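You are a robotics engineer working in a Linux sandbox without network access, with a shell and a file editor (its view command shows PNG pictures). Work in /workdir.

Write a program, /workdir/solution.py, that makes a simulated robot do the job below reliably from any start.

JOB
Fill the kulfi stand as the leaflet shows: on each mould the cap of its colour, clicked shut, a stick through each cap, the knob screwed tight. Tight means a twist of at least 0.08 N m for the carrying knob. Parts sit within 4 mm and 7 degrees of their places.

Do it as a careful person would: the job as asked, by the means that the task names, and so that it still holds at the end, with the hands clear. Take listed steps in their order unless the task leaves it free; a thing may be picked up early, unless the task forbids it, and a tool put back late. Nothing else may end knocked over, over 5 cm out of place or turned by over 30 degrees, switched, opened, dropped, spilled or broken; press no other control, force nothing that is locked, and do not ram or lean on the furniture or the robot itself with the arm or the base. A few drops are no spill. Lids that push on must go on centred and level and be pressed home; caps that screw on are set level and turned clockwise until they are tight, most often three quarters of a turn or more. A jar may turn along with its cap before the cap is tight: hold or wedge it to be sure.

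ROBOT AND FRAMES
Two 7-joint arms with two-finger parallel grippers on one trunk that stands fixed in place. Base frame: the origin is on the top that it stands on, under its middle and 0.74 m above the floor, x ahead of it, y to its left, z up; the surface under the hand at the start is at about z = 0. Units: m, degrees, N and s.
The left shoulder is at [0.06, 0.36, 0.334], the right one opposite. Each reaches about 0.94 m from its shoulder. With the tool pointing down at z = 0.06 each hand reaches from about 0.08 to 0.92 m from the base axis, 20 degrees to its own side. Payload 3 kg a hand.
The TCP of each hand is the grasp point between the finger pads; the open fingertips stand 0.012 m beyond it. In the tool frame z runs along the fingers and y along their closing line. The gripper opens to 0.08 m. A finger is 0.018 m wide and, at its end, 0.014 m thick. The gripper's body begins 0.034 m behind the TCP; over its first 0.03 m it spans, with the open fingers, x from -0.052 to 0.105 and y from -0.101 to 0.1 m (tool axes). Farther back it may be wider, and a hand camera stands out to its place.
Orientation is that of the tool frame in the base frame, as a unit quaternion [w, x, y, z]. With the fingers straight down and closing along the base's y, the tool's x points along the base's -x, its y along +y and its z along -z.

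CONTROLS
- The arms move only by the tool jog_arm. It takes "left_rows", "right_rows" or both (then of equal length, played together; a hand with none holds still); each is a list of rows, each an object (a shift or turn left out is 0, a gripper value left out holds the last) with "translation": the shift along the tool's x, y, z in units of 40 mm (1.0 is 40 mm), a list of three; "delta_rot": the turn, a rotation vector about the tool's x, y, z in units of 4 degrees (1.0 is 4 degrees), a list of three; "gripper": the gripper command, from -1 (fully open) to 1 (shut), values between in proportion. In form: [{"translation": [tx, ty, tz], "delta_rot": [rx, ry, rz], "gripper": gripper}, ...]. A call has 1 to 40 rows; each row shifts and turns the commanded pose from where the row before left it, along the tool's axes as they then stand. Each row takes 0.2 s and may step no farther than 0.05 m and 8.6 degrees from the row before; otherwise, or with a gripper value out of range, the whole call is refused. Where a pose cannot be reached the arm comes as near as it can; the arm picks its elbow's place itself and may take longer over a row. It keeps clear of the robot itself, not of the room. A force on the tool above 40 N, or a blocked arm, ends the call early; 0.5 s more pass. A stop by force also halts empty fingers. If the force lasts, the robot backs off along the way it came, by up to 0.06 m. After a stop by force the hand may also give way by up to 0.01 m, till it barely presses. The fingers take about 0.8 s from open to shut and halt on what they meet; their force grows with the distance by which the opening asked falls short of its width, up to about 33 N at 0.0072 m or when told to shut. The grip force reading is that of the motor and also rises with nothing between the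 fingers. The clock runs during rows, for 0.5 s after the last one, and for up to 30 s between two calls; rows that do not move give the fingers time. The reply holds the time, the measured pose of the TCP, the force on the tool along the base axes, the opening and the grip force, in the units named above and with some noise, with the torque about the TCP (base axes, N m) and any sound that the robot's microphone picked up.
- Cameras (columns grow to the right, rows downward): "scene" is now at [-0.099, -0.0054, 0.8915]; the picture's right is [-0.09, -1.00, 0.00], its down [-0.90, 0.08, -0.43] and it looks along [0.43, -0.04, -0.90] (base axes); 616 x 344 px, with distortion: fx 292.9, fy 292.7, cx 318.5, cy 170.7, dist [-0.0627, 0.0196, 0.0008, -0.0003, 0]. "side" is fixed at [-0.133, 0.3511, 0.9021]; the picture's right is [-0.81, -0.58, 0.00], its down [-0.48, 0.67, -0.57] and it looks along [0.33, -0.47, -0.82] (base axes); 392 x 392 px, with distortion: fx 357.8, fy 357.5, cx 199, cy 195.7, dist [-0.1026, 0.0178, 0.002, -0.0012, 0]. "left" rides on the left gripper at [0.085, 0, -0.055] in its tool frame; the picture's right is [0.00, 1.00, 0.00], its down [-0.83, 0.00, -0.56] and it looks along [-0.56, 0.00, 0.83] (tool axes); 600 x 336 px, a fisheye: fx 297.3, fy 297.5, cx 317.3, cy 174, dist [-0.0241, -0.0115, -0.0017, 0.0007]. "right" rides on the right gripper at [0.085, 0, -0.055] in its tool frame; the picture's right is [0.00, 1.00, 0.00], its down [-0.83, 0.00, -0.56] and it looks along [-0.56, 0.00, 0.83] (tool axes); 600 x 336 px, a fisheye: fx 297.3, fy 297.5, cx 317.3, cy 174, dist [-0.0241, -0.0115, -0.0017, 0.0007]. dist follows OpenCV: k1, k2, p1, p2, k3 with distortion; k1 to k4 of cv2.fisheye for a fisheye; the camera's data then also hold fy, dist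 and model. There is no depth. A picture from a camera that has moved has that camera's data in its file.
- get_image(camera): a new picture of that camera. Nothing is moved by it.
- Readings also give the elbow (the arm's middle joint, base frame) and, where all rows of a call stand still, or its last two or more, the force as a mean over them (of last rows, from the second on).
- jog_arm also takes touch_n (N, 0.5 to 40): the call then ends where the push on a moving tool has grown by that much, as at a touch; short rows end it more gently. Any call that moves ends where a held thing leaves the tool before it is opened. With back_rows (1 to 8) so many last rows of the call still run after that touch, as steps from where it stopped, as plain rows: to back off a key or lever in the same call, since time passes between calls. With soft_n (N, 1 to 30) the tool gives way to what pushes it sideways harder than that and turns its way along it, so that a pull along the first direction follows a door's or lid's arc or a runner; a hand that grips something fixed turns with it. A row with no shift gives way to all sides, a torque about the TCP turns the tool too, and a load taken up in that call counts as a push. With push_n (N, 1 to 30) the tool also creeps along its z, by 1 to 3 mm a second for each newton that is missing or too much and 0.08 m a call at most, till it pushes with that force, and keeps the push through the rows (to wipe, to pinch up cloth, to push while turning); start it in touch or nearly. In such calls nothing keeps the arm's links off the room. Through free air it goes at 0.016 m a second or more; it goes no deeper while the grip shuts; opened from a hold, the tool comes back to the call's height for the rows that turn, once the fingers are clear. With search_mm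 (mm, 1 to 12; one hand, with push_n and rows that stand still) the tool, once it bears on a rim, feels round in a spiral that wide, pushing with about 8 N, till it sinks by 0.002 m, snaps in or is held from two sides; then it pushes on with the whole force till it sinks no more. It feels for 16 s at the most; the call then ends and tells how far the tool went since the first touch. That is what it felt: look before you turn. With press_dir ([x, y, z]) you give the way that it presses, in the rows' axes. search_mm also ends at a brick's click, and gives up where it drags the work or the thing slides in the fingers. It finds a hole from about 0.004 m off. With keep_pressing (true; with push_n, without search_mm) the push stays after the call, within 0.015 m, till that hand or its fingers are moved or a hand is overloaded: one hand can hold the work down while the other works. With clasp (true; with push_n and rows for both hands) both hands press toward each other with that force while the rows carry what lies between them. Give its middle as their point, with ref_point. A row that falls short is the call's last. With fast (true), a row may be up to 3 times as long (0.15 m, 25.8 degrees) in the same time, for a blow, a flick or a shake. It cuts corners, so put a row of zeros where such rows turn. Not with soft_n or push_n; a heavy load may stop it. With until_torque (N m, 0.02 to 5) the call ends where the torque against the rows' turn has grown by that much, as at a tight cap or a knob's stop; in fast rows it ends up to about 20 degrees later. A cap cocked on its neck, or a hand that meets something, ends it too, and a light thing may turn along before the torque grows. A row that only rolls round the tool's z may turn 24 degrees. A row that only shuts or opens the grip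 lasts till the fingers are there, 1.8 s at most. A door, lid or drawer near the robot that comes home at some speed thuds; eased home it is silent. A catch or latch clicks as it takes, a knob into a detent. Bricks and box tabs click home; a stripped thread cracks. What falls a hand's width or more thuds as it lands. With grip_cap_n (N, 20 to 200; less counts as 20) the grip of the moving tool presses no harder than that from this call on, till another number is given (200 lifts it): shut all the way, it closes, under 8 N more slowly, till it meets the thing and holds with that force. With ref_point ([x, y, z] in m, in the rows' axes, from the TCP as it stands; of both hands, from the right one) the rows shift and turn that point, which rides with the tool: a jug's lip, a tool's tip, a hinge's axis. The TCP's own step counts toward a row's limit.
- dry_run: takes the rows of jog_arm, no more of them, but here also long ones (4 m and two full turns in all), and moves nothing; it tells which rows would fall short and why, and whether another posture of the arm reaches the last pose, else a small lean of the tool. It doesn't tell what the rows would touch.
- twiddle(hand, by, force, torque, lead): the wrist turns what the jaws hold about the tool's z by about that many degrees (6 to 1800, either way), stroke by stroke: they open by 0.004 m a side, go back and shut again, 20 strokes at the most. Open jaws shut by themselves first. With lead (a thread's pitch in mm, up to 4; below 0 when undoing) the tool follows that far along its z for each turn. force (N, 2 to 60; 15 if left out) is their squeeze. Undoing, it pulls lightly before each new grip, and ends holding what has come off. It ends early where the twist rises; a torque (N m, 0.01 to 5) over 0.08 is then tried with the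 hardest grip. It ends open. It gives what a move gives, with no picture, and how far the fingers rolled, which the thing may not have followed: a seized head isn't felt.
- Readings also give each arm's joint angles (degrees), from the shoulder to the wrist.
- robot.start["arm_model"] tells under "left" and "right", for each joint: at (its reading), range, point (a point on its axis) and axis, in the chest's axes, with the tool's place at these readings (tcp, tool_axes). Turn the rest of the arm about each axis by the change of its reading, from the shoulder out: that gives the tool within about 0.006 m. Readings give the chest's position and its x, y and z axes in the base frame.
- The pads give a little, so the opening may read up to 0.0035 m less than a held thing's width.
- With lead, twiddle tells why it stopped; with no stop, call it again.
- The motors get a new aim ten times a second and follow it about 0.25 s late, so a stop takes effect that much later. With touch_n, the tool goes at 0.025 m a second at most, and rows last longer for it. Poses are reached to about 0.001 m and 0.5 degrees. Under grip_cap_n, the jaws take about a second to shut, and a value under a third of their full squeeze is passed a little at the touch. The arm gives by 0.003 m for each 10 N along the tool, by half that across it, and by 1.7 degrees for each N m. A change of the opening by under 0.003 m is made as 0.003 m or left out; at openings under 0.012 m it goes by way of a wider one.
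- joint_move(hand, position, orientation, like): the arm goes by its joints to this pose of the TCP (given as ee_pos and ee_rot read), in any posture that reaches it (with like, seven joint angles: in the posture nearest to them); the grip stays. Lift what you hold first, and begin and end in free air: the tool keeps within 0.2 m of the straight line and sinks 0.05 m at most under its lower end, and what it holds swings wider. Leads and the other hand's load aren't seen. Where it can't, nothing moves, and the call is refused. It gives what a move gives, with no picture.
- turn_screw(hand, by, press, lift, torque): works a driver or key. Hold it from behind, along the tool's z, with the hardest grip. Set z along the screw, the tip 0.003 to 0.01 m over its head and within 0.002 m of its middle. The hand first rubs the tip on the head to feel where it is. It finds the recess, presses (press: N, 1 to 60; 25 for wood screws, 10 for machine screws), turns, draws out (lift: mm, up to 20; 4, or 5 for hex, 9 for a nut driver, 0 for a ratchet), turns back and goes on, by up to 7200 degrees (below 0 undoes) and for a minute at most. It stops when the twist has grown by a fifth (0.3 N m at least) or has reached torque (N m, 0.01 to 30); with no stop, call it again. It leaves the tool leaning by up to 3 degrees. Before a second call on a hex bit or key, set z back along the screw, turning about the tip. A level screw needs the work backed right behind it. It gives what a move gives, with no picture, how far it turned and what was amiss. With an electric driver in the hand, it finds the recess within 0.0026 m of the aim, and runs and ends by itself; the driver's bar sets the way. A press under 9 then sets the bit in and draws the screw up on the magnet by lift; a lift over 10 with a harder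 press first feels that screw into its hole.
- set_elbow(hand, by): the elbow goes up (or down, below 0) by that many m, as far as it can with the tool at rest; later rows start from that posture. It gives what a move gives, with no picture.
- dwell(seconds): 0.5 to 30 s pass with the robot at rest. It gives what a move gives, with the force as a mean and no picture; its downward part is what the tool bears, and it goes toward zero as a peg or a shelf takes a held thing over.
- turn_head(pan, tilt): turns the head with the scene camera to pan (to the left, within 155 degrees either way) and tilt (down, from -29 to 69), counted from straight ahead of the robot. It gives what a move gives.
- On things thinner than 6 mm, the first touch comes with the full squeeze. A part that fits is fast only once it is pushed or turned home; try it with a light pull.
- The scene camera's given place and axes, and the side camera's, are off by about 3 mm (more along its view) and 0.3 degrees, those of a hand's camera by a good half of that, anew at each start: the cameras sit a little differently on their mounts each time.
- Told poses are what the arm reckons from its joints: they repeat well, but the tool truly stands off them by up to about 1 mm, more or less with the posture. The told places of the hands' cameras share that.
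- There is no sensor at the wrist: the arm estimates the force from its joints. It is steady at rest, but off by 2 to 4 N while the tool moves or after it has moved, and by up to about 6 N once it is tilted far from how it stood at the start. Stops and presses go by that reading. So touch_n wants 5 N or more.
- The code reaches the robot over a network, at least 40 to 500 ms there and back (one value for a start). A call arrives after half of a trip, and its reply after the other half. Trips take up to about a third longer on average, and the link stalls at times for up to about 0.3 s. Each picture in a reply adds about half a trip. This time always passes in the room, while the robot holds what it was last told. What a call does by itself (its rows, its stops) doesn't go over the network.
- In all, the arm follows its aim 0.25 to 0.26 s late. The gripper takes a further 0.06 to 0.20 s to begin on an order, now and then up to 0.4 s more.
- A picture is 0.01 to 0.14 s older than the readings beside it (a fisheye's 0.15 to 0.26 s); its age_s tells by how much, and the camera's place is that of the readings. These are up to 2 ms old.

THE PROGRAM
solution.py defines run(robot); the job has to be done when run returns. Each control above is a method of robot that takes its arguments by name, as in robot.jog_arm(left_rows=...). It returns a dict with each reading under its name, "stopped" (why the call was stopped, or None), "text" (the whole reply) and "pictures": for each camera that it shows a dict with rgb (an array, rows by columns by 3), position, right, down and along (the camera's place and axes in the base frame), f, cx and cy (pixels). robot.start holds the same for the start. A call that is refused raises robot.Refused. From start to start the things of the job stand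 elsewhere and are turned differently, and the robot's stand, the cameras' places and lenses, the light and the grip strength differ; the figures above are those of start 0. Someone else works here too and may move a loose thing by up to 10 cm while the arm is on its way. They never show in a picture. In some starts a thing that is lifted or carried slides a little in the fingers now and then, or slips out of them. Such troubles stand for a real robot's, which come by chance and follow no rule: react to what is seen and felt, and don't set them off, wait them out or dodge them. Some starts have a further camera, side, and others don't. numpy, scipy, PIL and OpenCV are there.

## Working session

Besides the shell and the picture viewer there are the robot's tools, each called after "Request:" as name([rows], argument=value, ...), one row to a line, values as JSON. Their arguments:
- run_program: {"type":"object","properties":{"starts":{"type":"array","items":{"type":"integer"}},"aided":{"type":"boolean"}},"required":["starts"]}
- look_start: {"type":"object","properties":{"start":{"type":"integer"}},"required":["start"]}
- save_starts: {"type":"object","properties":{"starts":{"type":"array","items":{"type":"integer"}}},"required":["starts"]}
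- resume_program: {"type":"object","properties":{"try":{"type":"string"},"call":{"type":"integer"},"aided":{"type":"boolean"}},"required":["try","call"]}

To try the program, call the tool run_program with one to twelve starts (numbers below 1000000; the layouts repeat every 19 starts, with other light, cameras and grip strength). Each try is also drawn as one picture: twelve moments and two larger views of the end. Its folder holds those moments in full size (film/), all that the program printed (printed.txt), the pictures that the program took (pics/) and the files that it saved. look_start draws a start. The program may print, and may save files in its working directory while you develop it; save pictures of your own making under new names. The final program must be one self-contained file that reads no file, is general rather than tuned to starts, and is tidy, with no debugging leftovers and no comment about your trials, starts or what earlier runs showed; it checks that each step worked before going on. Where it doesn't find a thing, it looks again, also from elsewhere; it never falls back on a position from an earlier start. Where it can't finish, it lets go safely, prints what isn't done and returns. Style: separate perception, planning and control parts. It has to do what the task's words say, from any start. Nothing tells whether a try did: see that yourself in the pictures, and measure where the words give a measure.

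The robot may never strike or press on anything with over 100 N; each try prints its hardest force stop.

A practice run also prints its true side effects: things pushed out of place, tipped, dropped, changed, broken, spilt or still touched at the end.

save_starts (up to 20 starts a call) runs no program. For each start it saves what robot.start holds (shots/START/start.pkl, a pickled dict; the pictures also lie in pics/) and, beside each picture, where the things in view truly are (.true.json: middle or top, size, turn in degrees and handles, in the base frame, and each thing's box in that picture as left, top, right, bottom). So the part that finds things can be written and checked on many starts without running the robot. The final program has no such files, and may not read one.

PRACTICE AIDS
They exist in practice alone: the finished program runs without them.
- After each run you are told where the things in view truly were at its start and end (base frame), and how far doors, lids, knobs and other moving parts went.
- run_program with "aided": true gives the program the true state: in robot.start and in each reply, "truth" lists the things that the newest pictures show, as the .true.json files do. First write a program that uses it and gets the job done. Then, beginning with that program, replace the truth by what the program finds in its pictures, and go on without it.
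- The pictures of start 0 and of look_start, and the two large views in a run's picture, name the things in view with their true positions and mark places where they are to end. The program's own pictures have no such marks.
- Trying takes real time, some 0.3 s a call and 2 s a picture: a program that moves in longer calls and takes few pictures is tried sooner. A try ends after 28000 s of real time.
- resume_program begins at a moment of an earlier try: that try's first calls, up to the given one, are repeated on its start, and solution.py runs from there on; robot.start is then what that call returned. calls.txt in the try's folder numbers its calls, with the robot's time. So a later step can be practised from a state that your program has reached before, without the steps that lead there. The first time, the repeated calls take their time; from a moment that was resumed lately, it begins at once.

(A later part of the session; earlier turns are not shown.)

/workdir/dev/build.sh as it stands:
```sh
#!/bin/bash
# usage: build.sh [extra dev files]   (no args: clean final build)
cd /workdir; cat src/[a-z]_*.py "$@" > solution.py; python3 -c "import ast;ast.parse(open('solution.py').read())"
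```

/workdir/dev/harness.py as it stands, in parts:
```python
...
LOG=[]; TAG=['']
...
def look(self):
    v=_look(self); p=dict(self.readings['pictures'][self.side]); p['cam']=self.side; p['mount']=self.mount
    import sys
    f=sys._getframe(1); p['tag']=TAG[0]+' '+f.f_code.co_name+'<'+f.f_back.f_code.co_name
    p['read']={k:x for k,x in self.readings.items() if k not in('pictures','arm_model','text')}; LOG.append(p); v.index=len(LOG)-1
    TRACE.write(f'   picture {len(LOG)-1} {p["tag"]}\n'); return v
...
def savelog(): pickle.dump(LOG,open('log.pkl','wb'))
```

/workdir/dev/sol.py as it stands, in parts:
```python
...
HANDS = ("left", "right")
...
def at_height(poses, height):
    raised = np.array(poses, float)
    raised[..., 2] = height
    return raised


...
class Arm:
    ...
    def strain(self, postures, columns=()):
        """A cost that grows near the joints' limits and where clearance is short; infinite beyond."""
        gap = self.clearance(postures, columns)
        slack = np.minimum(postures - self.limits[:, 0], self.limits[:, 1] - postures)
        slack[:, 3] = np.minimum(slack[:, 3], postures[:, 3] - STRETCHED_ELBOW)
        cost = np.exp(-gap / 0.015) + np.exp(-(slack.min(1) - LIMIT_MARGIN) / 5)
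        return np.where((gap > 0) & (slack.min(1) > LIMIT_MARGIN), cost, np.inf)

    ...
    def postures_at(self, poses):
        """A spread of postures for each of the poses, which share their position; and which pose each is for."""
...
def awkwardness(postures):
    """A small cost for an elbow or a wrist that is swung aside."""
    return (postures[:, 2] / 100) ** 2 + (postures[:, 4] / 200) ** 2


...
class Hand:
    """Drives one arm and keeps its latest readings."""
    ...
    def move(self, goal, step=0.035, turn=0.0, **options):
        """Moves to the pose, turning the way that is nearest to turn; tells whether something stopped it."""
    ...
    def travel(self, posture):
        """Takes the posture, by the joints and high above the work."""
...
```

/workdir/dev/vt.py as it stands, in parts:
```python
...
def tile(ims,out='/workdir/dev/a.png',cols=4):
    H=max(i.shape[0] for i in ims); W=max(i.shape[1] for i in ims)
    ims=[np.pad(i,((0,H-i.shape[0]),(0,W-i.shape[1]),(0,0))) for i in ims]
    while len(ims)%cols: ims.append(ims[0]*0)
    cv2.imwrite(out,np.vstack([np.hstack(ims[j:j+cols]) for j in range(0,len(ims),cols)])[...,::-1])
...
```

Request:
run_program(starts=[0,1,2,3,4,5,6,7,10,13,14,18], aided=true)

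```text
start 0: the program crashed; ended at 4 s after 3 calls; force stops 1, the hardest at 180 N; side effects: none; picture: runs/011_start0/film.png
truly, at the start (base frame, m): kulfi stand middle [0.342, -0.079, 0.074], turned -169.0 degrees; mango mould middle [0.303, 0.115, 0.048], turned -90.0 degrees; bamboo stick middle [0.426, -0.292, 0.074], turned -83.0 degrees; pista mould middle [0.443, 0.275, 0.048], turned -90.0 degrees; bamboo stick middle [0.432, -0.341, 0.074], turned -83.0 degrees; rose mould middle [0.378, 0.185, 0.048], turned -90.0 degrees; bamboo stick middle [0.439, -0.391, 0.074], turned -83.0 degrees; malai mould middle [0.448, 0.115, 0.048], turned 121.0 degrees; bamboo stick middle [0.445, -0.441, 0.074], turned -83.0 degrees; jamun mould middle [0.164, 0.201, 0.044], turned 107.0 degrees; bamboo stick middle [0.451, -0.49, 0.074], turned -83.0 degrees; yellow mould cap middle [0.337, -0.384, 0.016], turned -83.0 degrees; green mould cap middle [0.248, -0.4, 0.016], turned -83.0 degrees; pink mould cap middle [0.331, -0.299, 0.016], turned -83.0 degrees; white mould cap middle [0.243, -0.315, 0.016], turned -83.0 degrees; purple mould cap middle [0.264, -0.483, 0.016], turned -83.0 degrees
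truly, at the end (base frame, m): kulfi stand middle [0.342, -0.079, 0.074], turned -169.0 degrees; mango mould middle [0.303, 0.115, 0.048], turned -90.0 degrees; bamboo stick middle [0.426, -0.292, 0.074], turned -83.0 degrees; pista mould middle [0.443, 0.275, 0.048], turned -90.0 degrees; bamboo stick middle [0.432, -0.341, 0.074], turned -83.0 degrees; rose mould middle [0.378, 0.185, 0.048], turned -90.0 degrees; bamboo stick middle [0.439, -0.391, 0.074], turned -83.0 degrees; malai mould middle [0.448, 0.115, 0.048], turned 121.0 degrees; bamboo stick middle [0.445, -0.441, 0.074], turned -83.0 degrees; jamun mould middle [0.164, 0.201, 0.044], turned 107.0 degrees; bamboo stick middle [0.451, -0.49, 0.074], turned -83.0 degrees; yellow mould cap middle [0.337, -0.384, 0.016], turned -83.0 degrees; green mould cap middle [0.248, -0.4, 0.016], turned -83.0 degrees; pink mould cap middle [0.331, -0.299, 0.016], turned -83.0 degrees; white mould cap middle [0.243, -0.315, 0.016], turned -83.0 degrees; purple mould cap middle [0.264, -0.483, 0.016], turned -83.0 degrees
Traceback (most recent call last):
  File "solution.py", line 703, in run
    nb=H[h].arm.neighbours; H[h].arm.neighbours=[HEAD_POLE]; H[h].travel(PARKED); H[h].arm.neighbours=nb
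                                                             ~~~~~~~~~~~^^^^^^^^
  File "solution.py", line 658, in travel
    raise Trouble(f"the {self.side} arm was stopped on its way")
<run_path>.Trouble: the left arm was stopped on its way

start 1: the program ran to its end; ended at 34 s after 24 calls; force stops 0; side effects: none; picture: runs/011_start1/film.png
truly, at the start (base frame, m): kulfi stand middle [0.401, 0.002, 0.074], turned -172.0 degrees; mango mould middle [0.303, 0.215, 0.048], turned -90.0 degrees; bamboo stick middle [0.453, -0.205, 0.074], turned -95.0 degrees; pista mould middle [0.443, 0.375, 0.048], turned -90.0 degrees; bamboo stick middle [0.449, -0.255, 0.074], turned -95.0 degrees; rose mould middle [0.378, 0.285, 0.048], turned -90.0 degrees; bamboo stick middle [0.444, -0.305, 0.074], turned -95.0 degrees; malai mould middle [0.401, 0.177, 0.048], turned 103.0 degrees; bamboo stick middle [0.44, -0.355, 0.074], turned -95.0 degrees; jamun mould middle [0.162, 0.248, 0.044], turned -23.0 degrees; bamboo stick middle [0.435, -0.405, 0.074], turned -95.0 degrees; yellow mould cap middle [0.346, -0.276, 0.016], turned -95.0 degrees; green mould cap middle [0.256, -0.274, 0.016], turned -95.0 degrees; pink mould cap middle [0.359, -0.192, 0.016], turned -95.0 degrees; white mould cap middle [0.269, -0.189, 0.016], turned -95.0 degrees; purple mould cap middle [0.254, -0.359, 0.016], turned -95.0 degrees
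truly, at the end (base frame, m): kulfi stand middle [0.401, 0.002, 0.074], turned -172.0 degrees; mango mould middle [0.303, 0.215, 0.048], turned -90.0 degrees; bamboo stick middle [0.453, -0.205, 0.074], turned -95.0 degrees; pista mould middle [0.443, 0.375, 0.048], turned -90.0 degrees; bamboo stick middle [0.449, -0.255, 0.074], turned -95.0 degrees; rose mould middle [0.378, 0.285, 0.048], turned -90.0 degrees; bamboo stick middle [0.444, -0.305, 0.074], turned -95.0 degrees; malai mould middle [0.401, 0.177, 0.048], turned 103.0 degrees; bamboo stick middle [0.44, -0.355, 0.074], turned -95.0 degrees; jamun mould middle [0.162, 0.248, 0.044], turned -23.0 degrees; bamboo stick middle [0.435, -0.405, 0.074], turned -95.0 degrees; yellow mould cap middle [0.346, -0.276, 0.016], turned -95.0 degrees; green mould cap middle [0.256, -0.274, 0.016], turned -95.0 degrees; pink mould cap middle [0.359, -0.192, 0.016], turned -95.0 degrees; white mould cap middle [0.269, -0.189, 0.016], turned -95.0 degrees; purple mould cap middle [0.254, -0.359, 0.016], turned -95.0 degrees
left [ 14. -28.  -0. 145.   6.  92.  12.] 0.00771018005834034
left [ 43.  -7.  -0. 125.  19.  84.  37.] 0.009525028247357918
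right [ 14. -28.  -0. 145.   6.  92.  12.] 0.007695947014305534
right [ 43.  -7.  -0. 125.  19.  84.  37.] 0.009534516620119733

start 2: the program crashed; ended at 5 s after 3 calls; force stops 1, the hardest at 207 N; side effects: none; picture: runs/011_start2/film.png
truly, at the start (base frame, m): kulfi stand middle [0.367, -0.092, 0.074], turned 163.0 degrees; mango mould middle [0.28, 0.112, 0.048], turned -86.0 degrees; bamboo stick middle [0.451, -0.293, 0.074], turned -90.0 degrees; pista mould middle [0.408, 0.282, 0.048], turned -86.0 degrees; bamboo stick middle [0.451, -0.343, 0.074], turned -90.0 degrees; rose mould middle [0.349, 0.187, 0.048], turned -86.0 degrees; bamboo stick middle [0.45, -0.393, 0.074], turned -90.0 degrees; malai mould middle [0.41, 0.126, 0.048], turned -76.0 degrees; bamboo stick middle [0.45, -0.443, 0.074], turned -90.0 degrees; jamun mould middle [0.219, 0.29, 0.048], turned -98.0 degrees; bamboo stick middle [0.45, -0.493, 0.074], turned -90.0 degrees; yellow mould cap middle [0.351, -0.373, 0.016], turned -90.0 degrees; green mould cap middle [0.261, -0.377, 0.016], turned -90.0 degrees; pink mould cap middle [0.356, -0.288, 0.016], turned -90.0 degrees; white mould cap middle [0.266, -0.292, 0.016], turned -90.0 degrees; purple mould cap middle [0.265, -0.462, 0.016], turned -90.0 degrees
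truly, at the end (base frame, m): kulfi stand middle [0.367, -0.092, 0.074], turned 163.0 degrees; mango mould middle [0.28, 0.112, 0.048], turned -86.0 degrees; bamboo stick middle [0.451, -0.293, 0.074], turned -90.0 degrees; pista mould middle [0.408, 0.282, 0.048], turned -86.0 degrees; bamboo stick middle [0.451, -0.343, 0.074], turned -90.0 degrees; rose mould middle [0.349, 0.187, 0.048], turned -86.0 degrees; bamboo stick middle [0.45, -0.393, 0.074], turned -90.0 degrees; malai mould middle [0.41, 0.126, 0.048], turned -76.0 degrees; bamboo stick middle [0.45, -0.443, 0.074], turned -90.0 degrees; jamun mould middle [0.219, 0.29, 0.048], turned -98.0 degrees; bamboo stick middle [0.45, -0.493, 0.074], turned -90.0 degrees; yellow mould cap middle [0.351, -0.373, 0.016], turned -90.0 degrees; green mould cap middle [0.261, -0.377, 0.016], turned -90.0 degrees; pink mould cap middle [0.356, -0.288, 0.016], turned -90.0 degrees; white mould cap middle [0.266, -0.292, 0.016], turned -90.0 degrees; purple mould cap middle [0.265, -0.462, 0.016], turned -90.0 degrees
Traceback (most recent call last):
  File "solution.py", line 703, in run
    nb=H[h].arm.neighbours; H[h].arm.neighbours=[HEAD_POLE]; H[h].travel(PARKED); H[h].arm.neighbours=nb
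                                                             ~~~~~~~~~~~^^^^^^^^
  File "solution.py", line 658, in travel
    raise Trouble(f"the {self.side} arm was stopped on its way")
<run_path>.Trouble: the left arm was stopped on its way

start 3: the program crashed; ended at 5 s after 3 calls; force stops 1, the hardest at 98 N; side effects: none; picture: runs/011_start3/film.png
truly, at the start (base frame, m): kulfi stand middle [0.401, -0.057, 0.074], turned -78.0 degrees; mango mould middle [0.288, 0.137, 0.048], turned -87.0 degrees; bamboo stick middle [0.459, -0.258, 0.074], turned -88.0 degrees; pista mould middle [0.419, 0.304, 0.048], turned -87.0 degrees; bamboo stick middle [0.461, -0.308, 0.074], turned -88.0 degrees; rose mould middle [0.359, 0.211, 0.048], turned -87.0 degrees; bamboo stick middle [0.462, -0.358, 0.074], turned -88.0 degrees; malai mould middle [0.425, 0.135, 0.048], turned -46.0 degrees; bamboo stick middle [0.464, -0.408, 0.074], turned -88.0 degrees; jamun mould middle [0.289, 0.252, 0.048], turned -43.0 degrees; bamboo stick middle [0.465, -0.458, 0.074], turned -88.0 degrees; yellow mould cap middle [0.362, -0.341, 0.016], turned -88.0 degrees; green mould cap middle [0.272, -0.349, 0.016], turned -88.0 degrees; pink mould cap middle [0.364, -0.256, 0.016], turned -88.0 degrees; white mould cap middle [0.274, -0.264, 0.016], turned -88.0 degrees; purple mould cap middle [0.279, -0.434, 0.016], turned -88.0 degrees
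truly, at the end (base frame, m): kulfi stand middle [0.401, -0.057, 0.074], turned -78.0 degrees; mango mould middle [0.288, 0.137, 0.048], turned -87.0 degrees; bamboo stick middle [0.459, -0.258, 0.074], turned -88.0 degrees; pista mould middle [0.419, 0.304, 0.048], turned -87.0 degrees; bamboo stick middle [0.461, -0.308, 0.074], turned -88.0 degrees; rose mould middle [0.359, 0.211, 0.048], turned -87.0 degrees; bamboo stick middle [0.462, -0.358, 0.074], turned -88.0 degrees; malai mould middle [0.425, 0.135, 0.048], turned -46.0 degrees; bamboo stick middle [0.464, -0.408, 0.074], turned -88.0 degrees; jamun mould middle [0.289, 0.252, 0.048], turned -43.0 degrees; bamboo stick middle [0.465, -0.458, 0.074], turned -88.0 degrees; yellow mould cap middle [0.362, -0.341, 0.016], turned -88.0 degrees; green mould cap middle [0.272, -0.349, 0.016], turned -88.0 degrees; pink mould cap middle [0.364, -0.256, 0.016], turned -88.0 degrees; white mould cap middle [0.274, -0.264, 0.016], turned -88.0 degrees; purple mould cap middle [0.279, -0.434, 0.016], turned -88.0 degrees
Traceback (most recent call last):
  File "solution.py", line 703, in run
    nb=H[h].arm.neighbours; H[h].arm.neighbours=[HEAD_POLE]; H[h].travel(PARKED); H[h].arm.neighbours=nb
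                                                             ~~~~~~~~~~~^^^^^^^^
  File "solution.py", line 658, in travel
    raise Trouble(f"the {self.side} arm was stopped on its way")
<run_path>.Trouble: the left arm was stopped on its way

start 4: the program ran to its end; ended at 32 s after 24 calls; force stops 0; side effects: none; picture: runs/011_start4/film.png
truly, at the start (base frame, m): kulfi stand middle [0.422, 0.033, 0.074], turned -87.0 degrees; mango mould middle [0.287, 0.214, 0.048], turned -91.0 degrees; bamboo stick middle [0.454, -0.173, 0.074], turned -88.0 degrees; pista mould middle [0.43, 0.371, 0.048], turned -91.0 degrees; bamboo stick middle [0.456, -0.223, 0.074], turned -88.0 degrees; rose mould middle [0.363, 0.283, 0.048], turned -91.0 degrees; bamboo stick middle [0.458, -0.273, 0.074], turned -88.0 degrees; malai mould middle [0.471, 0.219, 0.048], turned -145.0 degrees; bamboo stick middle [0.46, -0.323, 0.074], turned -88.0 degrees; jamun mould middle [0.241, 0.395, 0.048], turned 15.0 degrees; bamboo stick middle [0.462, -0.373, 0.074], turned -88.0 degrees; yellow mould cap middle [0.357, -0.257, 0.016], turned -88.0 degrees; green mould cap middle [0.268, -0.266, 0.016], turned -88.0 degrees; pink mould cap middle [0.359, -0.172, 0.016], turned -88.0 degrees; white mould cap middle [0.269, -0.181, 0.016], turned -88.0 degrees; purple mould cap middle [0.276, -0.351, 0.016], turned -88.0 degrees
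truly, at the end (base frame, m): kulfi stand middle [0.422, 0.033, 0.074], turned -87.0 degrees; mango mould middle [0.287, 0.214, 0.048], turned -91.0 degrees; bamboo stick middle [0.454, -0.173, 0.074], turned -88.0 degrees; pista mould middle [0.43, 0.371, 0.048], turned -91.0 degrees; bamboo stick middle [0.456, -0.223, 0.074], turned -88.0 degrees; rose mould middle [0.363, 0.283, 0.048], turned -91.0 degrees; bamboo stick middle [0.458, -0.273, 0.074], turned -88.0 degrees; malai mould middle [0.471, 0.219, 0.048], turned -145.0 degrees; bamboo stick middle [0.46, -0.323, 0.074], turned -88.0 degrees; jamun mould middle [0.241, 0.395, 0.048], turned 15.0 degrees; bamboo stick middle [0.462, -0.373, 0.074], turned -88.0 degrees; yellow mould cap middle [0.357, -0.257, 0.016], turned -88.0 degrees; green mould cap middle [0.268, -0.266, 0.016], turned -88.0 degrees; pink mould cap middle [0.359, -0.172, 0.016], turned -88.0 degrees; white mould cap middle [0.269, -0.181, 0.016], turned -88.0 degrees; purple mould cap middle [0.276, -0.351, 0.016], turned -88.0 degrees
left [ 14. -28.  -0. 145.   6.  92.  12.] 0.007666367086845819
left [ 43.  -7.  -0. 125.  19.  84.  37.] 0.009521857029125511
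right [ 14. -28.  -0. 145.   6.  92.  12.] 0.007685712703228939
right [ 43.  -7.  -0. 125.  19.  84.  37.] 0.009520337494439814

start 5: the program ran to its end; ended at 37 s after 24 calls; force stops 0; side effects: none; picture: runs/011_start5/film.png
truly, at the start (base frame, m): kulfi stand middle [0.423, 0.021, 0.074], turned 101.0 degrees; mango mould middle [0.299, 0.209, 0.048], turned -87.0 degrees; bamboo stick middle [0.437, -0.196, 0.074], turned -90.0 degrees; pista mould middle [0.432, 0.375, 0.048], turned -87.0 degrees; bamboo stick middle [0.436, -0.246, 0.074], turned -90.0 degrees; rose mould middle [0.371, 0.282, 0.048], turned -87.0 degrees; bamboo stick middle [0.436, -0.296, 0.074], turned -90.0 degrees; malai mould middle [0.476, 0.178, 0.048], turned -129.0 degrees; bamboo stick middle [0.436, -0.346, 0.074], turned -90.0 degrees; jamun mould middle [0.258, 0.427, 0.048], turned -124.0 degrees; bamboo stick middle [0.436, -0.396, 0.074], turned -90.0 degrees; yellow mould cap middle [0.336, -0.276, 0.016], turned -90.0 degrees; green mould cap middle [0.246, -0.281, 0.016], turned -90.0 degrees; pink mould cap middle [0.342, -0.191, 0.016], turned -90.0 degrees; white mould cap middle [0.252, -0.196, 0.016], turned -90.0 degrees; purple mould cap middle [0.251, -0.366, 0.016], turned -90.0 degrees
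truly, at the end (base frame, m): kulfi stand middle [0.423, 0.021, 0.074], turned 101.0 degrees; mango mould middle [0.299, 0.209, 0.048], turned -87.0 degrees; bamboo stick middle [0.437, -0.196, 0.074], turned -90.0 degrees; pista mould middle [0.432, 0.375, 0.048], turned -87.0 degrees; bamboo stick middle [0.436, -0.246, 0.074], turned -90.0 degrees; rose mould middle [0.371, 0.282, 0.048], turned -87.0 degrees; bamboo stick middle [0.436, -0.296, 0.074], turned -90.0 degrees; malai mould middle [0.476, 0.178, 0.048], turned -129.0 degrees; bamboo stick middle [0.436, -0.346, 0.074], turned -90.0 degrees; jamun mould middle [0.258, 0.427, 0.048], turned -124.0 degrees; bamboo stick middle [0.436, -0.396, 0.074], turned -90.0 degrees; yellow mould cap middle [0.336, -0.276, 0.016], turned -90.0 degrees; green mould cap middle [0.246, -0.281, 0.016], turned -90.0 degrees; pink mould cap middle [0.342, -0.191, 0.016], turned -90.0 degrees; white mould cap middle [0.252, -0.196, 0.016], turned -90.0 degrees; purple mould cap middle [0.251, -0.366, 0.016], turned -90.0 degrees
left [ 14. -28.  -0. 145.   6.  92.  12.] 0.007676227933801413
left [ 43.  -7.  -0. 125.  19.  84.  37.] 0.009522354091382504
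right [ 14. -28.  -0. 145.   6.  92.  12.] 0.007672577099930987
right [ 43.  -7.  -0. 125.  19.  84.  37.] 0.00951854169381627

start 6: the program ran to its end; ended at 31 s after 24 calls; force stops 0; side effects: none; picture: runs/011_start6/film.png
truly, at the start (base frame, m): kulfi stand middle [0.387, 0.016, 0.074], turned 117.0 degrees; mango mould middle [0.303, 0.215, 0.048], turned -90.0 degrees; bamboo stick middle [0.417, -0.196, 0.074], turned -79.0 degrees; pista mould middle [0.443, 0.375, 0.048], turned -90.0 degrees; bamboo stick middle [0.426, -0.245, 0.074], turned -79.0 degrees; rose mould middle [0.378, 0.285, 0.048], turned -90.0 degrees; bamboo stick middle [0.435, -0.294, 0.074], turned -79.0 degrees; malai mould middle [0.403, 0.185, 0.048], turned 91.0 degrees; bamboo stick middle [0.444, -0.343, 0.074], turned -79.0 degrees; jamun mould middle [0.243, 0.376, 0.048], turned -34.0 degrees; bamboo stick middle [0.454, -0.392, 0.074], turned -79.0 degrees; yellow mould cap middle [0.333, -0.293, 0.016], turned -79.0 degrees; green mould cap middle [0.246, -0.314, 0.016], turned -79.0 degrees; pink mould cap middle [0.322, -0.208, 0.016], turned -79.0 degrees; white mould cap middle [0.235, -0.23, 0.016], turned -79.0 degrees; purple mould cap middle [0.266, -0.397, 0.016], turned -79.0 degrees
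truly, at the end (base frame, m): kulfi stand middle [0.387, 0.016, 0.074], turned 117.0 degrees; mango mould middle [0.303, 0.215, 0.048], turned -90.0 degrees; bamboo stick middle [0.417, -0.196, 0.074], turned -79.0 degrees; pista mould middle [0.443, 0.375, 0.048], turned -90.0 degrees; bamboo stick middle [0.426, -0.245, 0.074], turned -79.0 degrees; rose mould middle [0.378, 0.285, 0.048], turned -90.0 degrees; bamboo stick middle [0.435, -0.294, 0.074], turned -79.0 degrees; malai mould middle [0.403, 0.185, 0.048], turned 91.0 degrees; bamboo stick middle [0.444, -0.343, 0.074], turned -79.0 degrees; jamun mould middle [0.243, 0.376, 0.048], turned -34.0 degrees; bamboo stick middle [0.454, -0.392, 0.074], turned -79.0 degrees; yellow mould cap middle [0.333, -0.293, 0.016], turned -79.0 degrees; green mould cap middle [0.246, -0.314, 0.016], turned -79.0 degrees; pink mould cap middle [0.322, -0.208, 0.016], turned -79.0 degrees; white mould cap middle [0.235, -0.23, 0.016], turned -79.0 degrees; purple mould cap middle [0.266, -0.397, 0.016], turned -79.0 degrees
left [ 14. -28.  -0. 145.   6.  92.  12.] 0.007726666355461853
left [ 43.  -7.  -0. 125.  19.  84.  37.] 0.00952260456351849
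right [ 14. -28.  -0. 145.   6.  92.  12.] 0.00771762716473103
right [ 43.  -7.  -0. 125.  19.  84.  37.] 0.009535958324547138

start 7: the program ran to its end; ended at 33 s after 24 calls; force stops 0; side effects: none; picture: runs/011_start7/film.png
truly, at the start (base frame, m): kulfi stand middle [0.341, 0.105, 0.074], turned -25.0 degrees; mango mould middle [0.28, 0.324, 0.048], turned -92.0 degrees; bamboo stick middle [0.436, -0.098, 0.074], turned -91.0 degrees; pista mould middle [0.427, 0.478, 0.048], turned -92.0 degrees; bamboo stick middle [0.435, -0.148, 0.074], turned -91.0 degrees; rose mould middle [0.358, 0.391, 0.048], turned -92.0 degrees; bamboo stick middle [0.434, -0.198, 0.074], turned -91.0 degrees; malai mould middle [0.469, 0.291, 0.048], turned -45.0 degrees; bamboo stick middle [0.432, -0.248, 0.074], turned -91.0 degrees; jamun mould middle [0.324, 0.457, 0.048], turned 138.0 degrees; bamboo stick middle [0.431, -0.298, 0.074], turned -91.0 degrees; yellow mould cap middle [0.334, -0.176, 0.016], turned -91.0 degrees; green mould cap middle [0.244, -0.178, 0.016], turned -91.0 degrees; pink mould cap middle [0.341, -0.091, 0.016], turned -91.0 degrees; white mould cap middle [0.251, -0.093, 0.016], turned -91.0 degrees; purple mould cap middle [0.247, -0.263, 0.016], turned -91.0 degrees
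truly, at the end (base frame, m): kulfi stand middle [0.341, 0.105, 0.074], turned -25.0 degrees; mango mould middle [0.28, 0.324, 0.048], turned -92.0 degrees; bamboo stick middle [0.436, -0.098, 0.074], turned -91.0 degrees; pista mould middle [0.427, 0.478, 0.048], turned -92.0 degrees; bamboo stick middle [0.435, -0.148, 0.074], turned -91.0 degrees; rose mould middle [0.358, 0.391, 0.048], turned -92.0 degrees; bamboo stick middle [0.434, -0.198, 0.074], turned -91.0 degrees; malai mould middle [0.469, 0.291, 0.048], turned -45.0 degrees; bamboo stick middle [0.432, -0.248, 0.074], turned -91.0 degrees; jamun mould middle [0.324, 0.457, 0.048], turned 138.0 degrees; bamboo stick middle [0.431, -0.298, 0.074], turned -91.0 degrees; yellow mould cap middle [0.334, -0.176, 0.016], turned -91.0 degrees; green mould cap middle [0.244, -0.178, 0.016], turned -91.0 degrees; pink mould cap middle [0.341, -0.091, 0.016], turned -91.0 degrees; white mould cap middle [0.251, -0.093, 0.016], turned -91.0 degrees; purple mould cap middle [0.247, -0.263, 0.016], turned -91.0 degrees
left [ 14. -28.  -0. 145.   6.  92.  12.] 0.00765259719025428
left [ 43.  -7.  -0. 125.  19.  84.  37.] 0.009524992951333246
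right [ 14. -28.  -0. 145.   6.  92.  12.] 0.007640543456712892
right [ 43.  -7.  -0. 125.  19.  84.  37.] 0.009519380381606409

start 10: the program ran to its end; ended at 34 s after 24 calls; force stops 0; side effects: none; picture: runs/011_start10/film.png
truly, at the start (base frame, m): kulfi stand middle [0.34, 0.108, 0.074], turned -16.0 degrees; mango mould middle [0.253, 0.315, 0.048], turned -90.0 degrees; bamboo stick middle [0.405, -0.086, 0.074], turned -89.0 degrees; pista mould middle [0.393, 0.475, 0.048], turned -90.0 degrees; bamboo stick middle [0.406, -0.136, 0.074], turned -89.0 degrees; rose mould middle [0.328, 0.385, 0.048], turned -90.0 degrees; bamboo stick middle [0.407, -0.186, 0.074], turned -89.0 degrees; malai mould middle [0.451, 0.319, 0.048], turned -77.0 degrees; bamboo stick middle [0.408, -0.236, 0.074], turned -89.0 degrees; jamun mould middle [0.271, 0.413, 0.048], turned 95.0 degrees; bamboo stick middle [0.409, -0.286, 0.074], turned -89.0 degrees; yellow mould cap middle [0.306, -0.168, 0.016], turned -89.0 degrees; green mould cap middle [0.217, -0.175, 0.016], turned -89.0 degrees; pink mould cap middle [0.31, -0.083, 0.016], turned -89.0 degrees; white mould cap middle [0.22, -0.09, 0.016], turned -89.0 degrees; purple mould cap middle [0.223, -0.259, 0.016], turned -89.0 degrees
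truly, at the end (base frame, m): kulfi stand middle [0.34, 0.108, 0.074], turned -16.0 degrees; mango mould middle [0.253, 0.315, 0.048], turned -90.0 degrees; bamboo stick middle [0.405, -0.086, 0.074], turned -89.0 degrees; pista mould middle [0.393, 0.475, 0.048], turned -90.0 degrees; bamboo stick middle [0.406, -0.136, 0.074], turned -89.0 degrees; rose mould middle [0.328, 0.385, 0.048], turned -90.0 degrees; bamboo stick middle [0.407, -0.186, 0.074], turned -89.0 degrees; malai mould middle [0.451, 0.319, 0.048], turned -77.0 degrees; bamboo stick middle [0.408, -0.236, 0.074], turned -89.0 degrees; jamun mould middle [0.271, 0.413, 0.048], turned 95.0 degrees; bamboo stick middle [0.409, -0.286, 0.074], turned -89.0 degrees; yellow mould cap middle [0.306, -0.168, 0.016], turned -89.0 degrees; green mould cap middle [0.217, -0.175, 0.016], turned -89.0 degrees; pink mould cap middle [0.31, -0.083, 0.016], turned -89.0 degrees; white mould cap middle [0.22, -0.09, 0.016], turned -89.0 degrees; purple mould cap middle [0.223, -0.259, 0.016], turned -89.0 degrees
left [ 14. -28.  -0. 145.   6.  92.  12.] 0.007659167975519559
left [ 43.  -7.  -0. 125.  19.  84.  37.] 0.00953165140689012
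right [ 14. -28.  -0. 145.   6.  92.  12.] 0.007666545788279882
right [ 43.  -7.  -0. 125.  19.  84.  37.] 0.009518254280520392

start 13: the program ran to its end; ended at 39 s after 24 calls; force stops 0; side effects: none; picture: runs/011_start13/film.png
truly, at the start (base frame, m): kulfi stand middle [0.405, 0.063, 0.074], turned 72.0 degrees; mango mould middle [0.293, 0.273, 0.048], turned -87.0 degrees; bamboo stick middle [0.46, -0.137, 0.074], turned -89.0 degrees; pista mould middle [0.425, 0.44, 0.048], turned -87.0 degrees; bamboo stick middle [0.461, -0.187, 0.074], turned -89.0 degrees; rose mould middle [0.364, 0.347, 0.048], turned -87.0 degrees; bamboo stick middle [0.463, -0.237, 0.074], turned -89.0 degrees; malai mould middle [0.413, 0.265, 0.048], turned -131.0 degrees; bamboo stick middle [0.464, -0.287, 0.074], turned -89.0 degrees; jamun mould middle [0.321, 0.409, 0.048], turned 135.0 degrees; bamboo stick middle [0.465, -0.337, 0.074], turned -89.0 degrees; yellow mould cap middle [0.362, -0.22, 0.016], turned -89.0 degrees; green mould cap middle [0.272, -0.227, 0.016], turned -89.0 degrees; pink mould cap middle [0.365, -0.135, 0.016], turned -89.0 degrees; white mould cap middle [0.275, -0.142, 0.016], turned -89.0 degrees; purple mould cap middle [0.279, -0.312, 0.016], turned -89.0 degrees
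truly, at the end (base frame, m): kulfi stand middle [0.405, 0.063, 0.074], turned 72.0 degrees; mango mould middle [0.293, 0.273, 0.048], turned -87.0 degrees; bamboo stick middle [0.46, -0.137, 0.074], turned -89.0 degrees; pista mould middle [0.425, 0.44, 0.048], turned -87.0 degrees; bamboo stick middle [0.461, -0.187, 0.074], turned -89.0 degrees; rose mould middle [0.364, 0.347, 0.048], turned -87.0 degrees; bamboo stick middle [0.463, -0.237, 0.074], turned -89.0 degrees; malai mould middle [0.413, 0.265, 0.048], turned -131.0 degrees; bamboo stick middle [0.464, -0.287, 0.074], turned -89.0 degrees; jamun mould middle [0.321, 0.409, 0.048], turned 135.0 degrees; bamboo stick middle [0.465, -0.337, 0.074], turned -89.0 degrees; yellow mould cap middle [0.362, -0.22, 0.016], turned -89.0 degrees; green mould cap middle [0.272, -0.227, 0.016], turned -89.0 degrees; pink mould cap middle [0.365, -0.135, 0.016], turned -89.0 degrees; white mould cap middle [0.275, -0.142, 0.016], turned -89.0 degrees; purple mould cap middle [0.279, -0.312, 0.016], turned -89.0 degrees
left [ 14. -28.  -0. 145.   6.  92.  12.] 0.007721081237725714
left [ 43.  -7.  -0. 125.  19.  84.  37.] 0.0095363567081906
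right [ 14. -28.  -0. 145.   6.  92.  12.] 0.007720673029912823
right [ 43.  -7.  -0. 125.  19.  84.  37.] 0.00952444338545021

start 14: the program crashed; ended at 4 s after 3 calls; force stops 1, the hardest at 172 N; side effects: none; picture: runs/011_start14/film.png
truly, at the start (base frame, m): kulfi stand middle [0.334, -0.091, 0.074], turned -5.0 degrees; mango mould middle [0.292, 0.123, 0.048], turned -88.0 degrees; bamboo stick middle [0.416, -0.276, 0.074], turned -85.0 degrees; pista mould middle [0.425, 0.288, 0.048], turned -88.0 degrees; bamboo stick middle [0.421, -0.326, 0.074], turned -85.0 degrees; rose mould middle [0.364, 0.196, 0.048], turned -88.0 degrees; bamboo stick middle [0.425, -0.376, 0.074], turned -85.0 degrees; malai mould middle [0.439, 0.085, 0.048], turned -115.0 degrees; bamboo stick middle [0.43, -0.426, 0.074], turned -85.0 degrees; jamun mould middle [0.231, 0.268, 0.048], turned 18.0 degrees; bamboo stick middle [0.435, -0.475, 0.074], turned -85.0 degrees; yellow mould cap middle [0.324, -0.365, 0.016], turned -85.0 degrees; green mould cap middle [0.235, -0.379, 0.016], turned -85.0 degrees; pink mould cap middle [0.321, -0.28, 0.016], turned -85.0 degrees; white mould cap middle [0.232, -0.294, 0.016], turned -85.0 degrees; purple mould cap middle [0.248, -0.463, 0.016], turned -85.0 degrees
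truly, at the end (base frame, m): kulfi stand middle [0.334, -0.091, 0.074], turned -5.0 degrees; mango mould middle [0.292, 0.123, 0.048], turned -88.0 degrees; bamboo stick middle [0.416, -0.276, 0.074], turned -85.0 degrees; pista mould middle [0.425, 0.288, 0.048], turned -88.0 degrees; bamboo stick middle [0.421, -0.326, 0.074], turned -85.0 degrees; rose mould middle [0.364, 0.196, 0.048], turned -88.0 degrees; bamboo stick middle [0.425, -0.376, 0.074], turned -85.0 degrees; malai mould middle [0.439, 0.085, 0.048], turned -115.0 degrees; bamboo stick middle [0.43, -0.426, 0.074], turned -85.0 degrees; jamun mould middle [0.231, 0.268, 0.048], turned 18.0 degrees; bamboo stick middle [0.435, -0.475, 0.074], turned -85.0 degrees; yellow mould cap middle [0.324, -0.365, 0.016], turned -85.0 degrees; green mould cap middle [0.235, -0.379, 0.016], turned -85.0 degrees; pink mould cap middle [0.321, -0.28, 0.016], turned -85.0 degrees; white mould cap middle [0.232, -0.294, 0.016], turned -85.0 degrees; purple mould cap middle [0.248, -0.463, 0.016], turned -85.0 degrees
Traceback (most recent call last):
  File "solution.py", line 703, in run
    nb=H[h].arm.neighbours; H[h].arm.neighbours=[HEAD_POLE]; H[h].travel(PARKED); H[h].arm.neighbours=nb
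                                                             ~~~~~~~~~~~^^^^^^^^
  File "solution.py", line 658, in travel
    raise Trouble(f"the {self.side} arm was stopped on its way")
<run_path>.Trouble: the left arm was stopped on its way

start 18: the program crashed; ended at 4 s after 3 calls; force stops 1, the hardest at 202 N; side effects: none; picture: runs/011_start18/film.png
truly, at the start (base frame, m): kulfi stand middle [0.403, -0.086, 0.074], turned -122.0 degrees; mango mould middle [0.303, 0.115, 0.048], turned -90.0 degrees; bamboo stick middle [0.438, -0.305, 0.074], turned -93.0 degrees; pista mould middle [0.443, 0.275, 0.048], turned -90.0 degrees; bamboo stick middle [0.436, -0.355, 0.074], turned -93.0 degrees; rose mould middle [0.378, 0.185, 0.048], turned -90.0 degrees; bamboo stick middle [0.433, -0.405, 0.074], turned -93.0 degrees; malai mould middle [0.463, 0.105, 0.048], turned -90.0 degrees; bamboo stick middle [0.43, -0.455, 0.074], turned -93.0 degrees; jamun mould middle [0.118, 0.175, 0.044], turned -17.0 degrees; bamboo stick middle [0.427, -0.505, 0.074], turned -93.0 degrees; yellow mould cap middle [0.334, -0.379, 0.016], turned -93.0 degrees; green mould cap middle [0.244, -0.379, 0.016], turned -93.0 degrees; pink mould cap middle [0.344, -0.295, 0.016], turned -93.0 degrees; white mould cap middle [0.254, -0.295, 0.016], turned -93.0 degrees; purple mould cap middle [0.244, -0.465, 0.016], turned -93.0 degrees
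truly, at the end (base frame, m): kulfi stand middle [0.403, -0.086, 0.074], turned -122.0 degrees; mango mould middle [0.303, 0.115, 0.048], turned -90.0 degrees; bamboo stick middle [0.438, -0.305, 0.074], turned -93.0 degrees; pista mould middle [0.443, 0.275, 0.048], turned -90.0 degrees; bamboo stick middle [0.436, -0.355, 0.074], turned -93.0 degrees; rose mould middle [0.378, 0.185, 0.048], turned -90.0 degrees; bamboo stick middle [0.433, -0.405, 0.074], turned -93.0 degrees; malai mould middle [0.463, 0.105, 0.048], turned -90.0 degrees; bamboo stick middle [0.43, -0.455, 0.074], turned -93.0 degrees; jamun mould middle [0.118, 0.175, 0.044], turned -17.0 degrees; bamboo stick middle [0.427, -0.505, 0.074], turned -93.0 degrees; yellow mould cap middle [0.334, -0.379, 0.016], turned -93.0 degrees; green mould cap middle [0.244, -0.379, 0.016], turned -93.0 degrees; pink mould cap middle [0.344, -0.295, 0.016], turned -93.0 degrees; white mould cap middle [0.254, -0.295, 0.016], turned -93.0 degrees; purple mould cap middle [0.244, -0.465, 0.016], turned -93.0 degrees
Traceback (most recent call last):
  File "solution.py", line 703, in run
    nb=H[h].arm.neighbours; H[h].arm.neighbours=[HEAD_POLE]; H[h].travel(PARKED); H[h].arm.neighbours=nb
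                                                             ~~~~~~~~~~~^^^^^^^^
  File "solution.py", line 658, in travel
    raise Trouble(f"the {self.side} arm was stopped on its way")
<run_path>.Trouble: the left arm was stopped on its way
```

```bash
cd /workdir; for s in 0 2 3 14; do tail -1 runs/011_start$s/trace.txt | cut -c1-420; done; cat runs/011_start1/trace.txt | cut -c1-250; python3 - <<'E'
import sys; sys.path.insert(0,'dev')
from vt import *
f=sorted(glob.glob('runs/011_start0/film/*')); print(f[-4:])
ims=[cv2.imread(x)[...,::-1] for x in f[-3:]]
S=pickle.load(open('shots/0/start.pkl','rb')); ims.append(S['pictures']['side']['rgb'])
L=pickle.load(open('runs/005_start0/log.pkl','rb')); ims+= [L[i]['rgb'][::-1,::-1] for i in (2,6)]
tile(ims,cols=3)
E
```

```text
3 t4.3 l joint_move {} [ 0.4866  0.477   0.6539 -1.898  -6.4747] F[-4.1 -0.9  1.3] w0.0799 q[4, -17, -16, 89, 0, 102, -14] 8.3 ['stops so far: 1, the hardest at 180 N', 'stopped (left hand): the force on the tool passed its limit at 180 N (the readings are from after the stop); the commanded pose is now the measured on']
3 t4.8 l joint_move {} [ 0.4867  0.4759  0.6534 -1.8746 -6.9594] F[ 2.1 -0.3 -2.2] w0.0801 q[4, -17, -17, 89, 1, 101, -14] 8.0 ['stops so far: 1, the hardest at 207 N', 'stopped (left hand): the force on the tool passed its limit at 207 N (the readings are from after the stop); the commanded pose is now the measured on']
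3 t4.6 l joint_move {} [ 0.4655  0.4847  0.6539 -2.7646 -7.82  ] F[ 7.5 -5.4 -3.9] w0.08 q[4, -21, -18, 93, 1, 101, -15] 4.8 ['stops so far: 1, the hardest at 98 N', 'stopped (left hand): the force on the tool passed its limit at 98 N (the readings are from after the stop); the commanded pose is now the measured one']
3 t3.9 l joint_move {} [ 0.485   0.4614  0.6378 -1.6524 -6.9527] F[-2.9  0.2  0.4] w0.0799 q[5, -19, -16, 94, 0, 99, -12] 8.5 ['stops so far: 1, the hardest at 172 N', 'stopped (left hand): the force on the tool passed its limit at 172 N (the readings are from after the stop); the commanded pose is now the measured on']
1 t1.0 l jog_arm {'left_rows': 1} [ 0.6646  0.1728  0.3595 -0.1146  0.    ] F[ 1.1 -0.4 -0.7] w0.08 q[13, 14, 5, 96, -1, 70, 18]  
2 t2.2 r jog_arm {'right_rows': 2} [ 0.4574 -0.2956  0.3597  0.2292  0.0002] F[0.3 0.9 0.1] w0.08 q[5, -27, 4, 142, 2, 65, 7]  
3 t5.0 l joint_move {} [ 0.4127  0.5276  0.6758 -1.9309 -9.2749] F[1.2 0.2 1.7] w0.08 q[0, -25, -20, 92, 0, 105, -20] 0.5 
4 t7.4 r joint_move {} [ 0.4115 -0.5293  0.6758  1.9615 -9.2914] F[-0.9  2.1 -0.2] w0.08 q[-1, -25, -20, 92, 0, 105, -20] 0.7 
   picture 0 park run<<module>
7 t12.3 l joint_move {} [ 0.3307  0.2703  0.3304  0.0287 28.9621] F[ 0.8  0.4 -1.2] w0.08 q[13, -28, 0, 145, 7, 92, 12] 0.7 
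   picture 1 survey run<<module>
10 t15.7 l joint_move {} [ 0.3304  0.02    0.3297 -0.197  28.9626] F[ 0.6 -0.1 -1.8] w0.08 q[41, -6, 2, 125, 19, 84, 37] 2.5 
   picture 2 survey run<<module>
13 t19.8 l joint_move {} [ 0.488   0.2411  0.5098 -2.8147  9.1814] F[ 1.7 -0.7 -0.5] w0.08 q[21, -16, -10, 109, 10, 94, 8] 0.8 
14 t21.6 l joint_move {} [ 0.4111  0.5281  0.6762 -1.7187 -9.3906] F[0.7 0.8 1.3] w0.08 q[0, -25, -20, 92, 0, 105, -20] 0.3 
   picture 3 park run<<module>
17 t25.7 r joint_move {} [ 0.3295 -0.2695  0.3292  0.111  28.962 ] F[2.3 0.8 0.1] w0.08 q[13, -28, 0, 145, 7, 92, 12] 0.7 
   picture 4 survey run<<module>
20 t29.2 r joint_move {} [ 0.3294 -0.0195  0.3299  0.222  28.962 ] F[ 1.8  1.4 -0.5] w0.08 q[41, -7, 2, 125, 20, 84, 37] 2.0 
   picture 5 survey run<<module>
23 t32.5 r joint_move {} [ 0.4876 -0.2434  0.5104  2.8964  9.1709] F[0.4 1.  0.5] w0.08 q[21, -16, -10, 109, 10, 94, 8] 0.8 
24 t34.2 r joint_move {} [ 0.4104 -0.5298  0.6768  1.4859 -9.1432] F[-0.5  3.1  1. ] w0.08 q[0, -25, -20, 92, 0, 105, -20] 0.2 
['runs/011_start0/film/08_4s.png', 'runs/011_start0/film/09_4s.png', 'runs/011_start0/film/10_4s.png', 'runs/011_start0/film/11_4s.png']
```

View /workdir/dev/a.png

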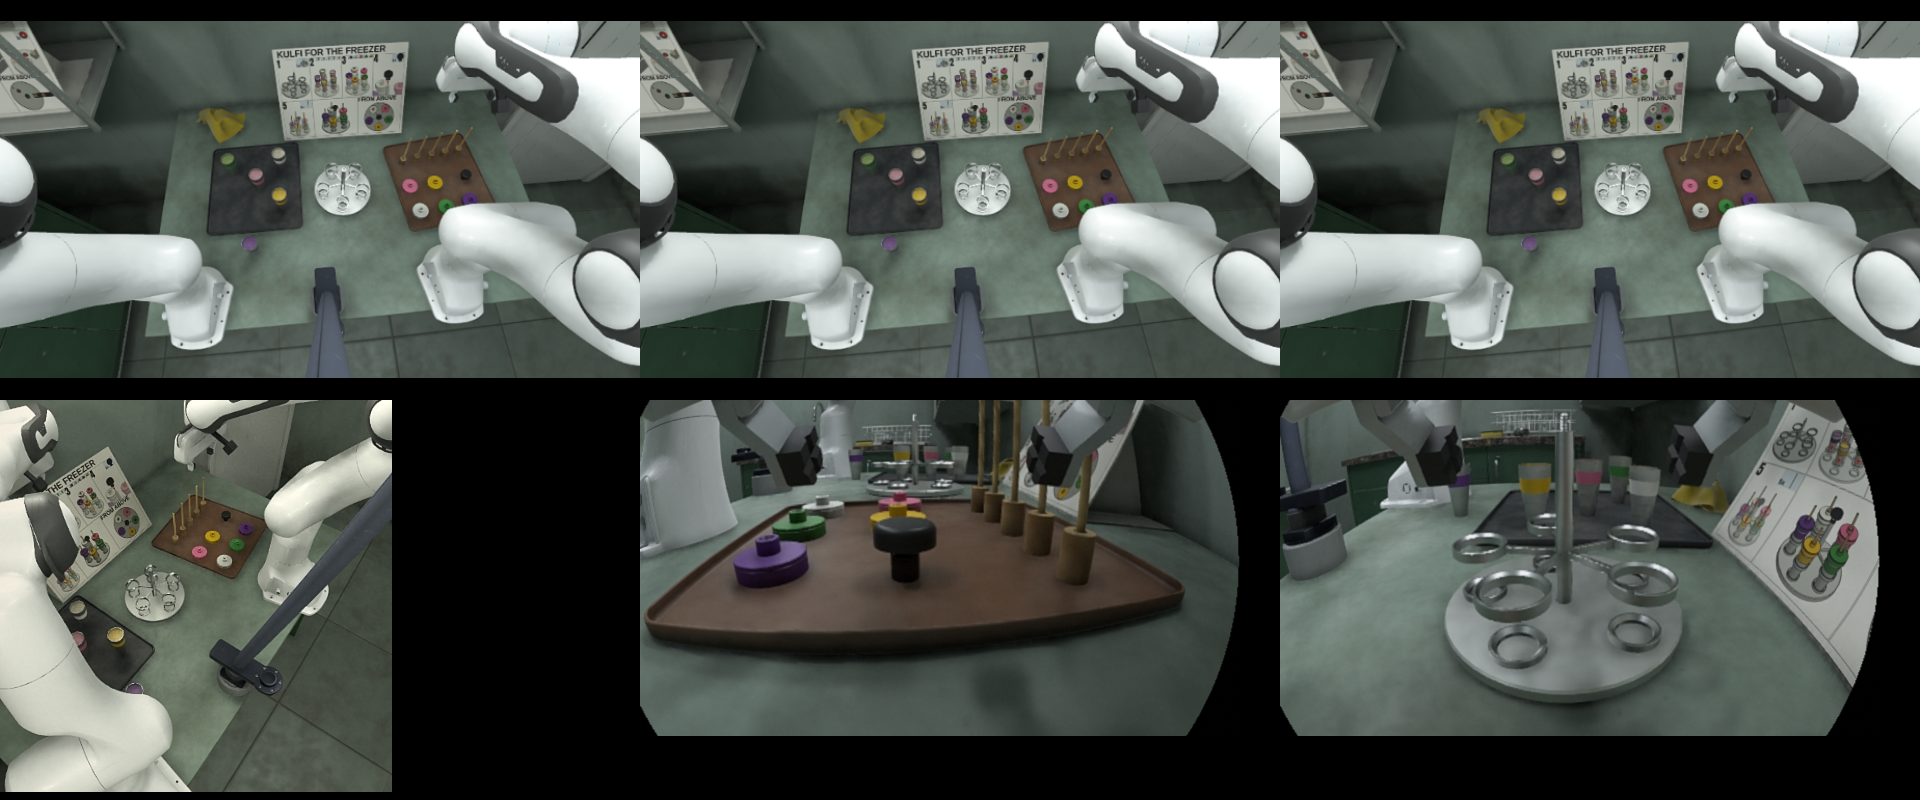

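```bash
cd /workdir; cat > dev/c2.py <<'E'
def run(robot):
    R=dict(robot.start); H={h:Hand(robot,h,R) for h in HANDS}
    try:
        for h,sg in(('left',1),('right',-1)):
            hand=H[h]; hand.move(at_height(hand.pose,0.33))
            poses=np.array([[0.33,sg*0.27,0.3,0,29.]])
            q,_=hand.arm.postures_at(poses); c=hand.arm.strain(q)+awkwardness(q); hand.travel(q[c.argmin()])
        for pan,tilt in((0,0),(45,5),(90,20),(150,25),(-45,5),(-90,20),(-150,25)):
            r=robot.turn_head(pan=pan,tilt=tilt); robot.dwell(seconds=0.5); p=dict(robot.get_image(camera='scene')['pictures']['scene']); p['cam']='scene'; LOG.append(p)
        for h,sg in(('left',1),('right',-1)):
            hand=H[h]; hand.move([0.45,sg*0.15,0.3,0,0]); hand.move([0.45,sg*0.15,0.3,sg*50,-55]); hand.look(); hand.move([0.45,sg*0.15,0.3,0,0]); hand.move([0.33,sg*0.27,0.3,0,29.])
    finally: savelog()
E
dev/build.sh dev/harness.py dev/c2.py
```

```text
(no output)
```

Request:
run_program(starts=[0], aided=true)

```text
start 0: the program ran to its end; ended at 48 s after 37 calls; force stops 0; side effects: none; picture: runs/012_start0/film.png
truly, at the start (base frame, m): kulfi stand middle [0.342, -0.079, 0.074], turned -169.0 degrees; mango mould middle [0.303, 0.115, 0.048], turned -90.0 degrees; bamboo stick middle [0.426, -0.292, 0.074], turned -83.0 degrees; pista mould middle [0.443, 0.275, 0.048], turned -90.0 degrees; bamboo stick middle [0.432, -0.341, 0.074], turned -83.0 degrees; rose mould middle [0.378, 0.185, 0.048], turned -90.0 degrees; bamboo stick middle [0.439, -0.391, 0.074], turned -83.0 degrees; malai mould middle [0.448, 0.115, 0.048], turned 121.0 degrees; bamboo stick middle [0.445, -0.441, 0.074], turned -83.0 degrees; jamun mould middle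 [0.164, 0.201, 0.044], turned 107.0 degrees; bamboo stick middle [0.451, -0.49, 0.074], turned -83.0 degrees; yellow mould cap middle [0.337, -0.384, 0.016], turned -83.0 degrees; green mould cap middle [0.248, -0.4, 0.016], turned -83.0 degrees; pink mould cap middle [0.331, -0.299, 0.016], turned -83.0 degrees; white mould cap middle [0.243, -0.315, 0.016], turned -83.0 degrees; purple mould cap middle [0.264, -0.483, 0.016], turned -83.0 degrees
truly, at the end (base frame, m): kulfi stand middle [0.342, -0.079, 0.074], turned -169.0 degrees; mango mould middle [0.303, 0.115, 0.048], turned -90.0 degrees; bamboo stick middle [0.426, -0.292, 0.074], turned -83.0 degrees; pista mould middle [0.443, 0.275, 0.048], turned -90.0 degrees; bamboo stick middle [0.432, -0.341, 0.074], turned -83.0 degrees; rose mould middle [0.378, 0.185, 0.048], turned -90.0 degrees; bamboo stick middle [0.439, -0.391, 0.074], turned -83.0 degrees; malai mould middle [0.448, 0.115, 0.048], turned 121.0 degrees; bamboo stick middle [0.445, -0.441, 0.074], turned -83.0 degrees; jamun mould middle [0.164, 0.201, 0.044], turned 107.0 degrees; bamboo stick middle [0.451, -0.49, 0.074], turned -83.0 degrees; yellow mould cap middle [0.337, -0.384, 0.016], turned -83.0 degrees; green mould cap middle [0.248, -0.4, 0.016], turned -83.0 degrees; pink mould cap middle [0.331, -0.299, 0.016], turned -83.0 degrees; white mould cap middle [0.243, -0.315, 0.016], turned -83.0 degrees; purple mould cap middle [0.264, -0.483, 0.016], turned -83.0 degrees
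```

```bash
cd /workdir; python3 - <<'E'
import sys; sys.path.insert(0,'dev')
from vt import *
L=pickle.load(open(sorted(glob.glob('runs/*_start0/log.pkl'))[-1],'rb'))
tile([p['rgb'] if p['cam']=='scene' else p['rgb'][::-1,::-1] for p in L],cols=3)
E
```

```text
(no output)
```

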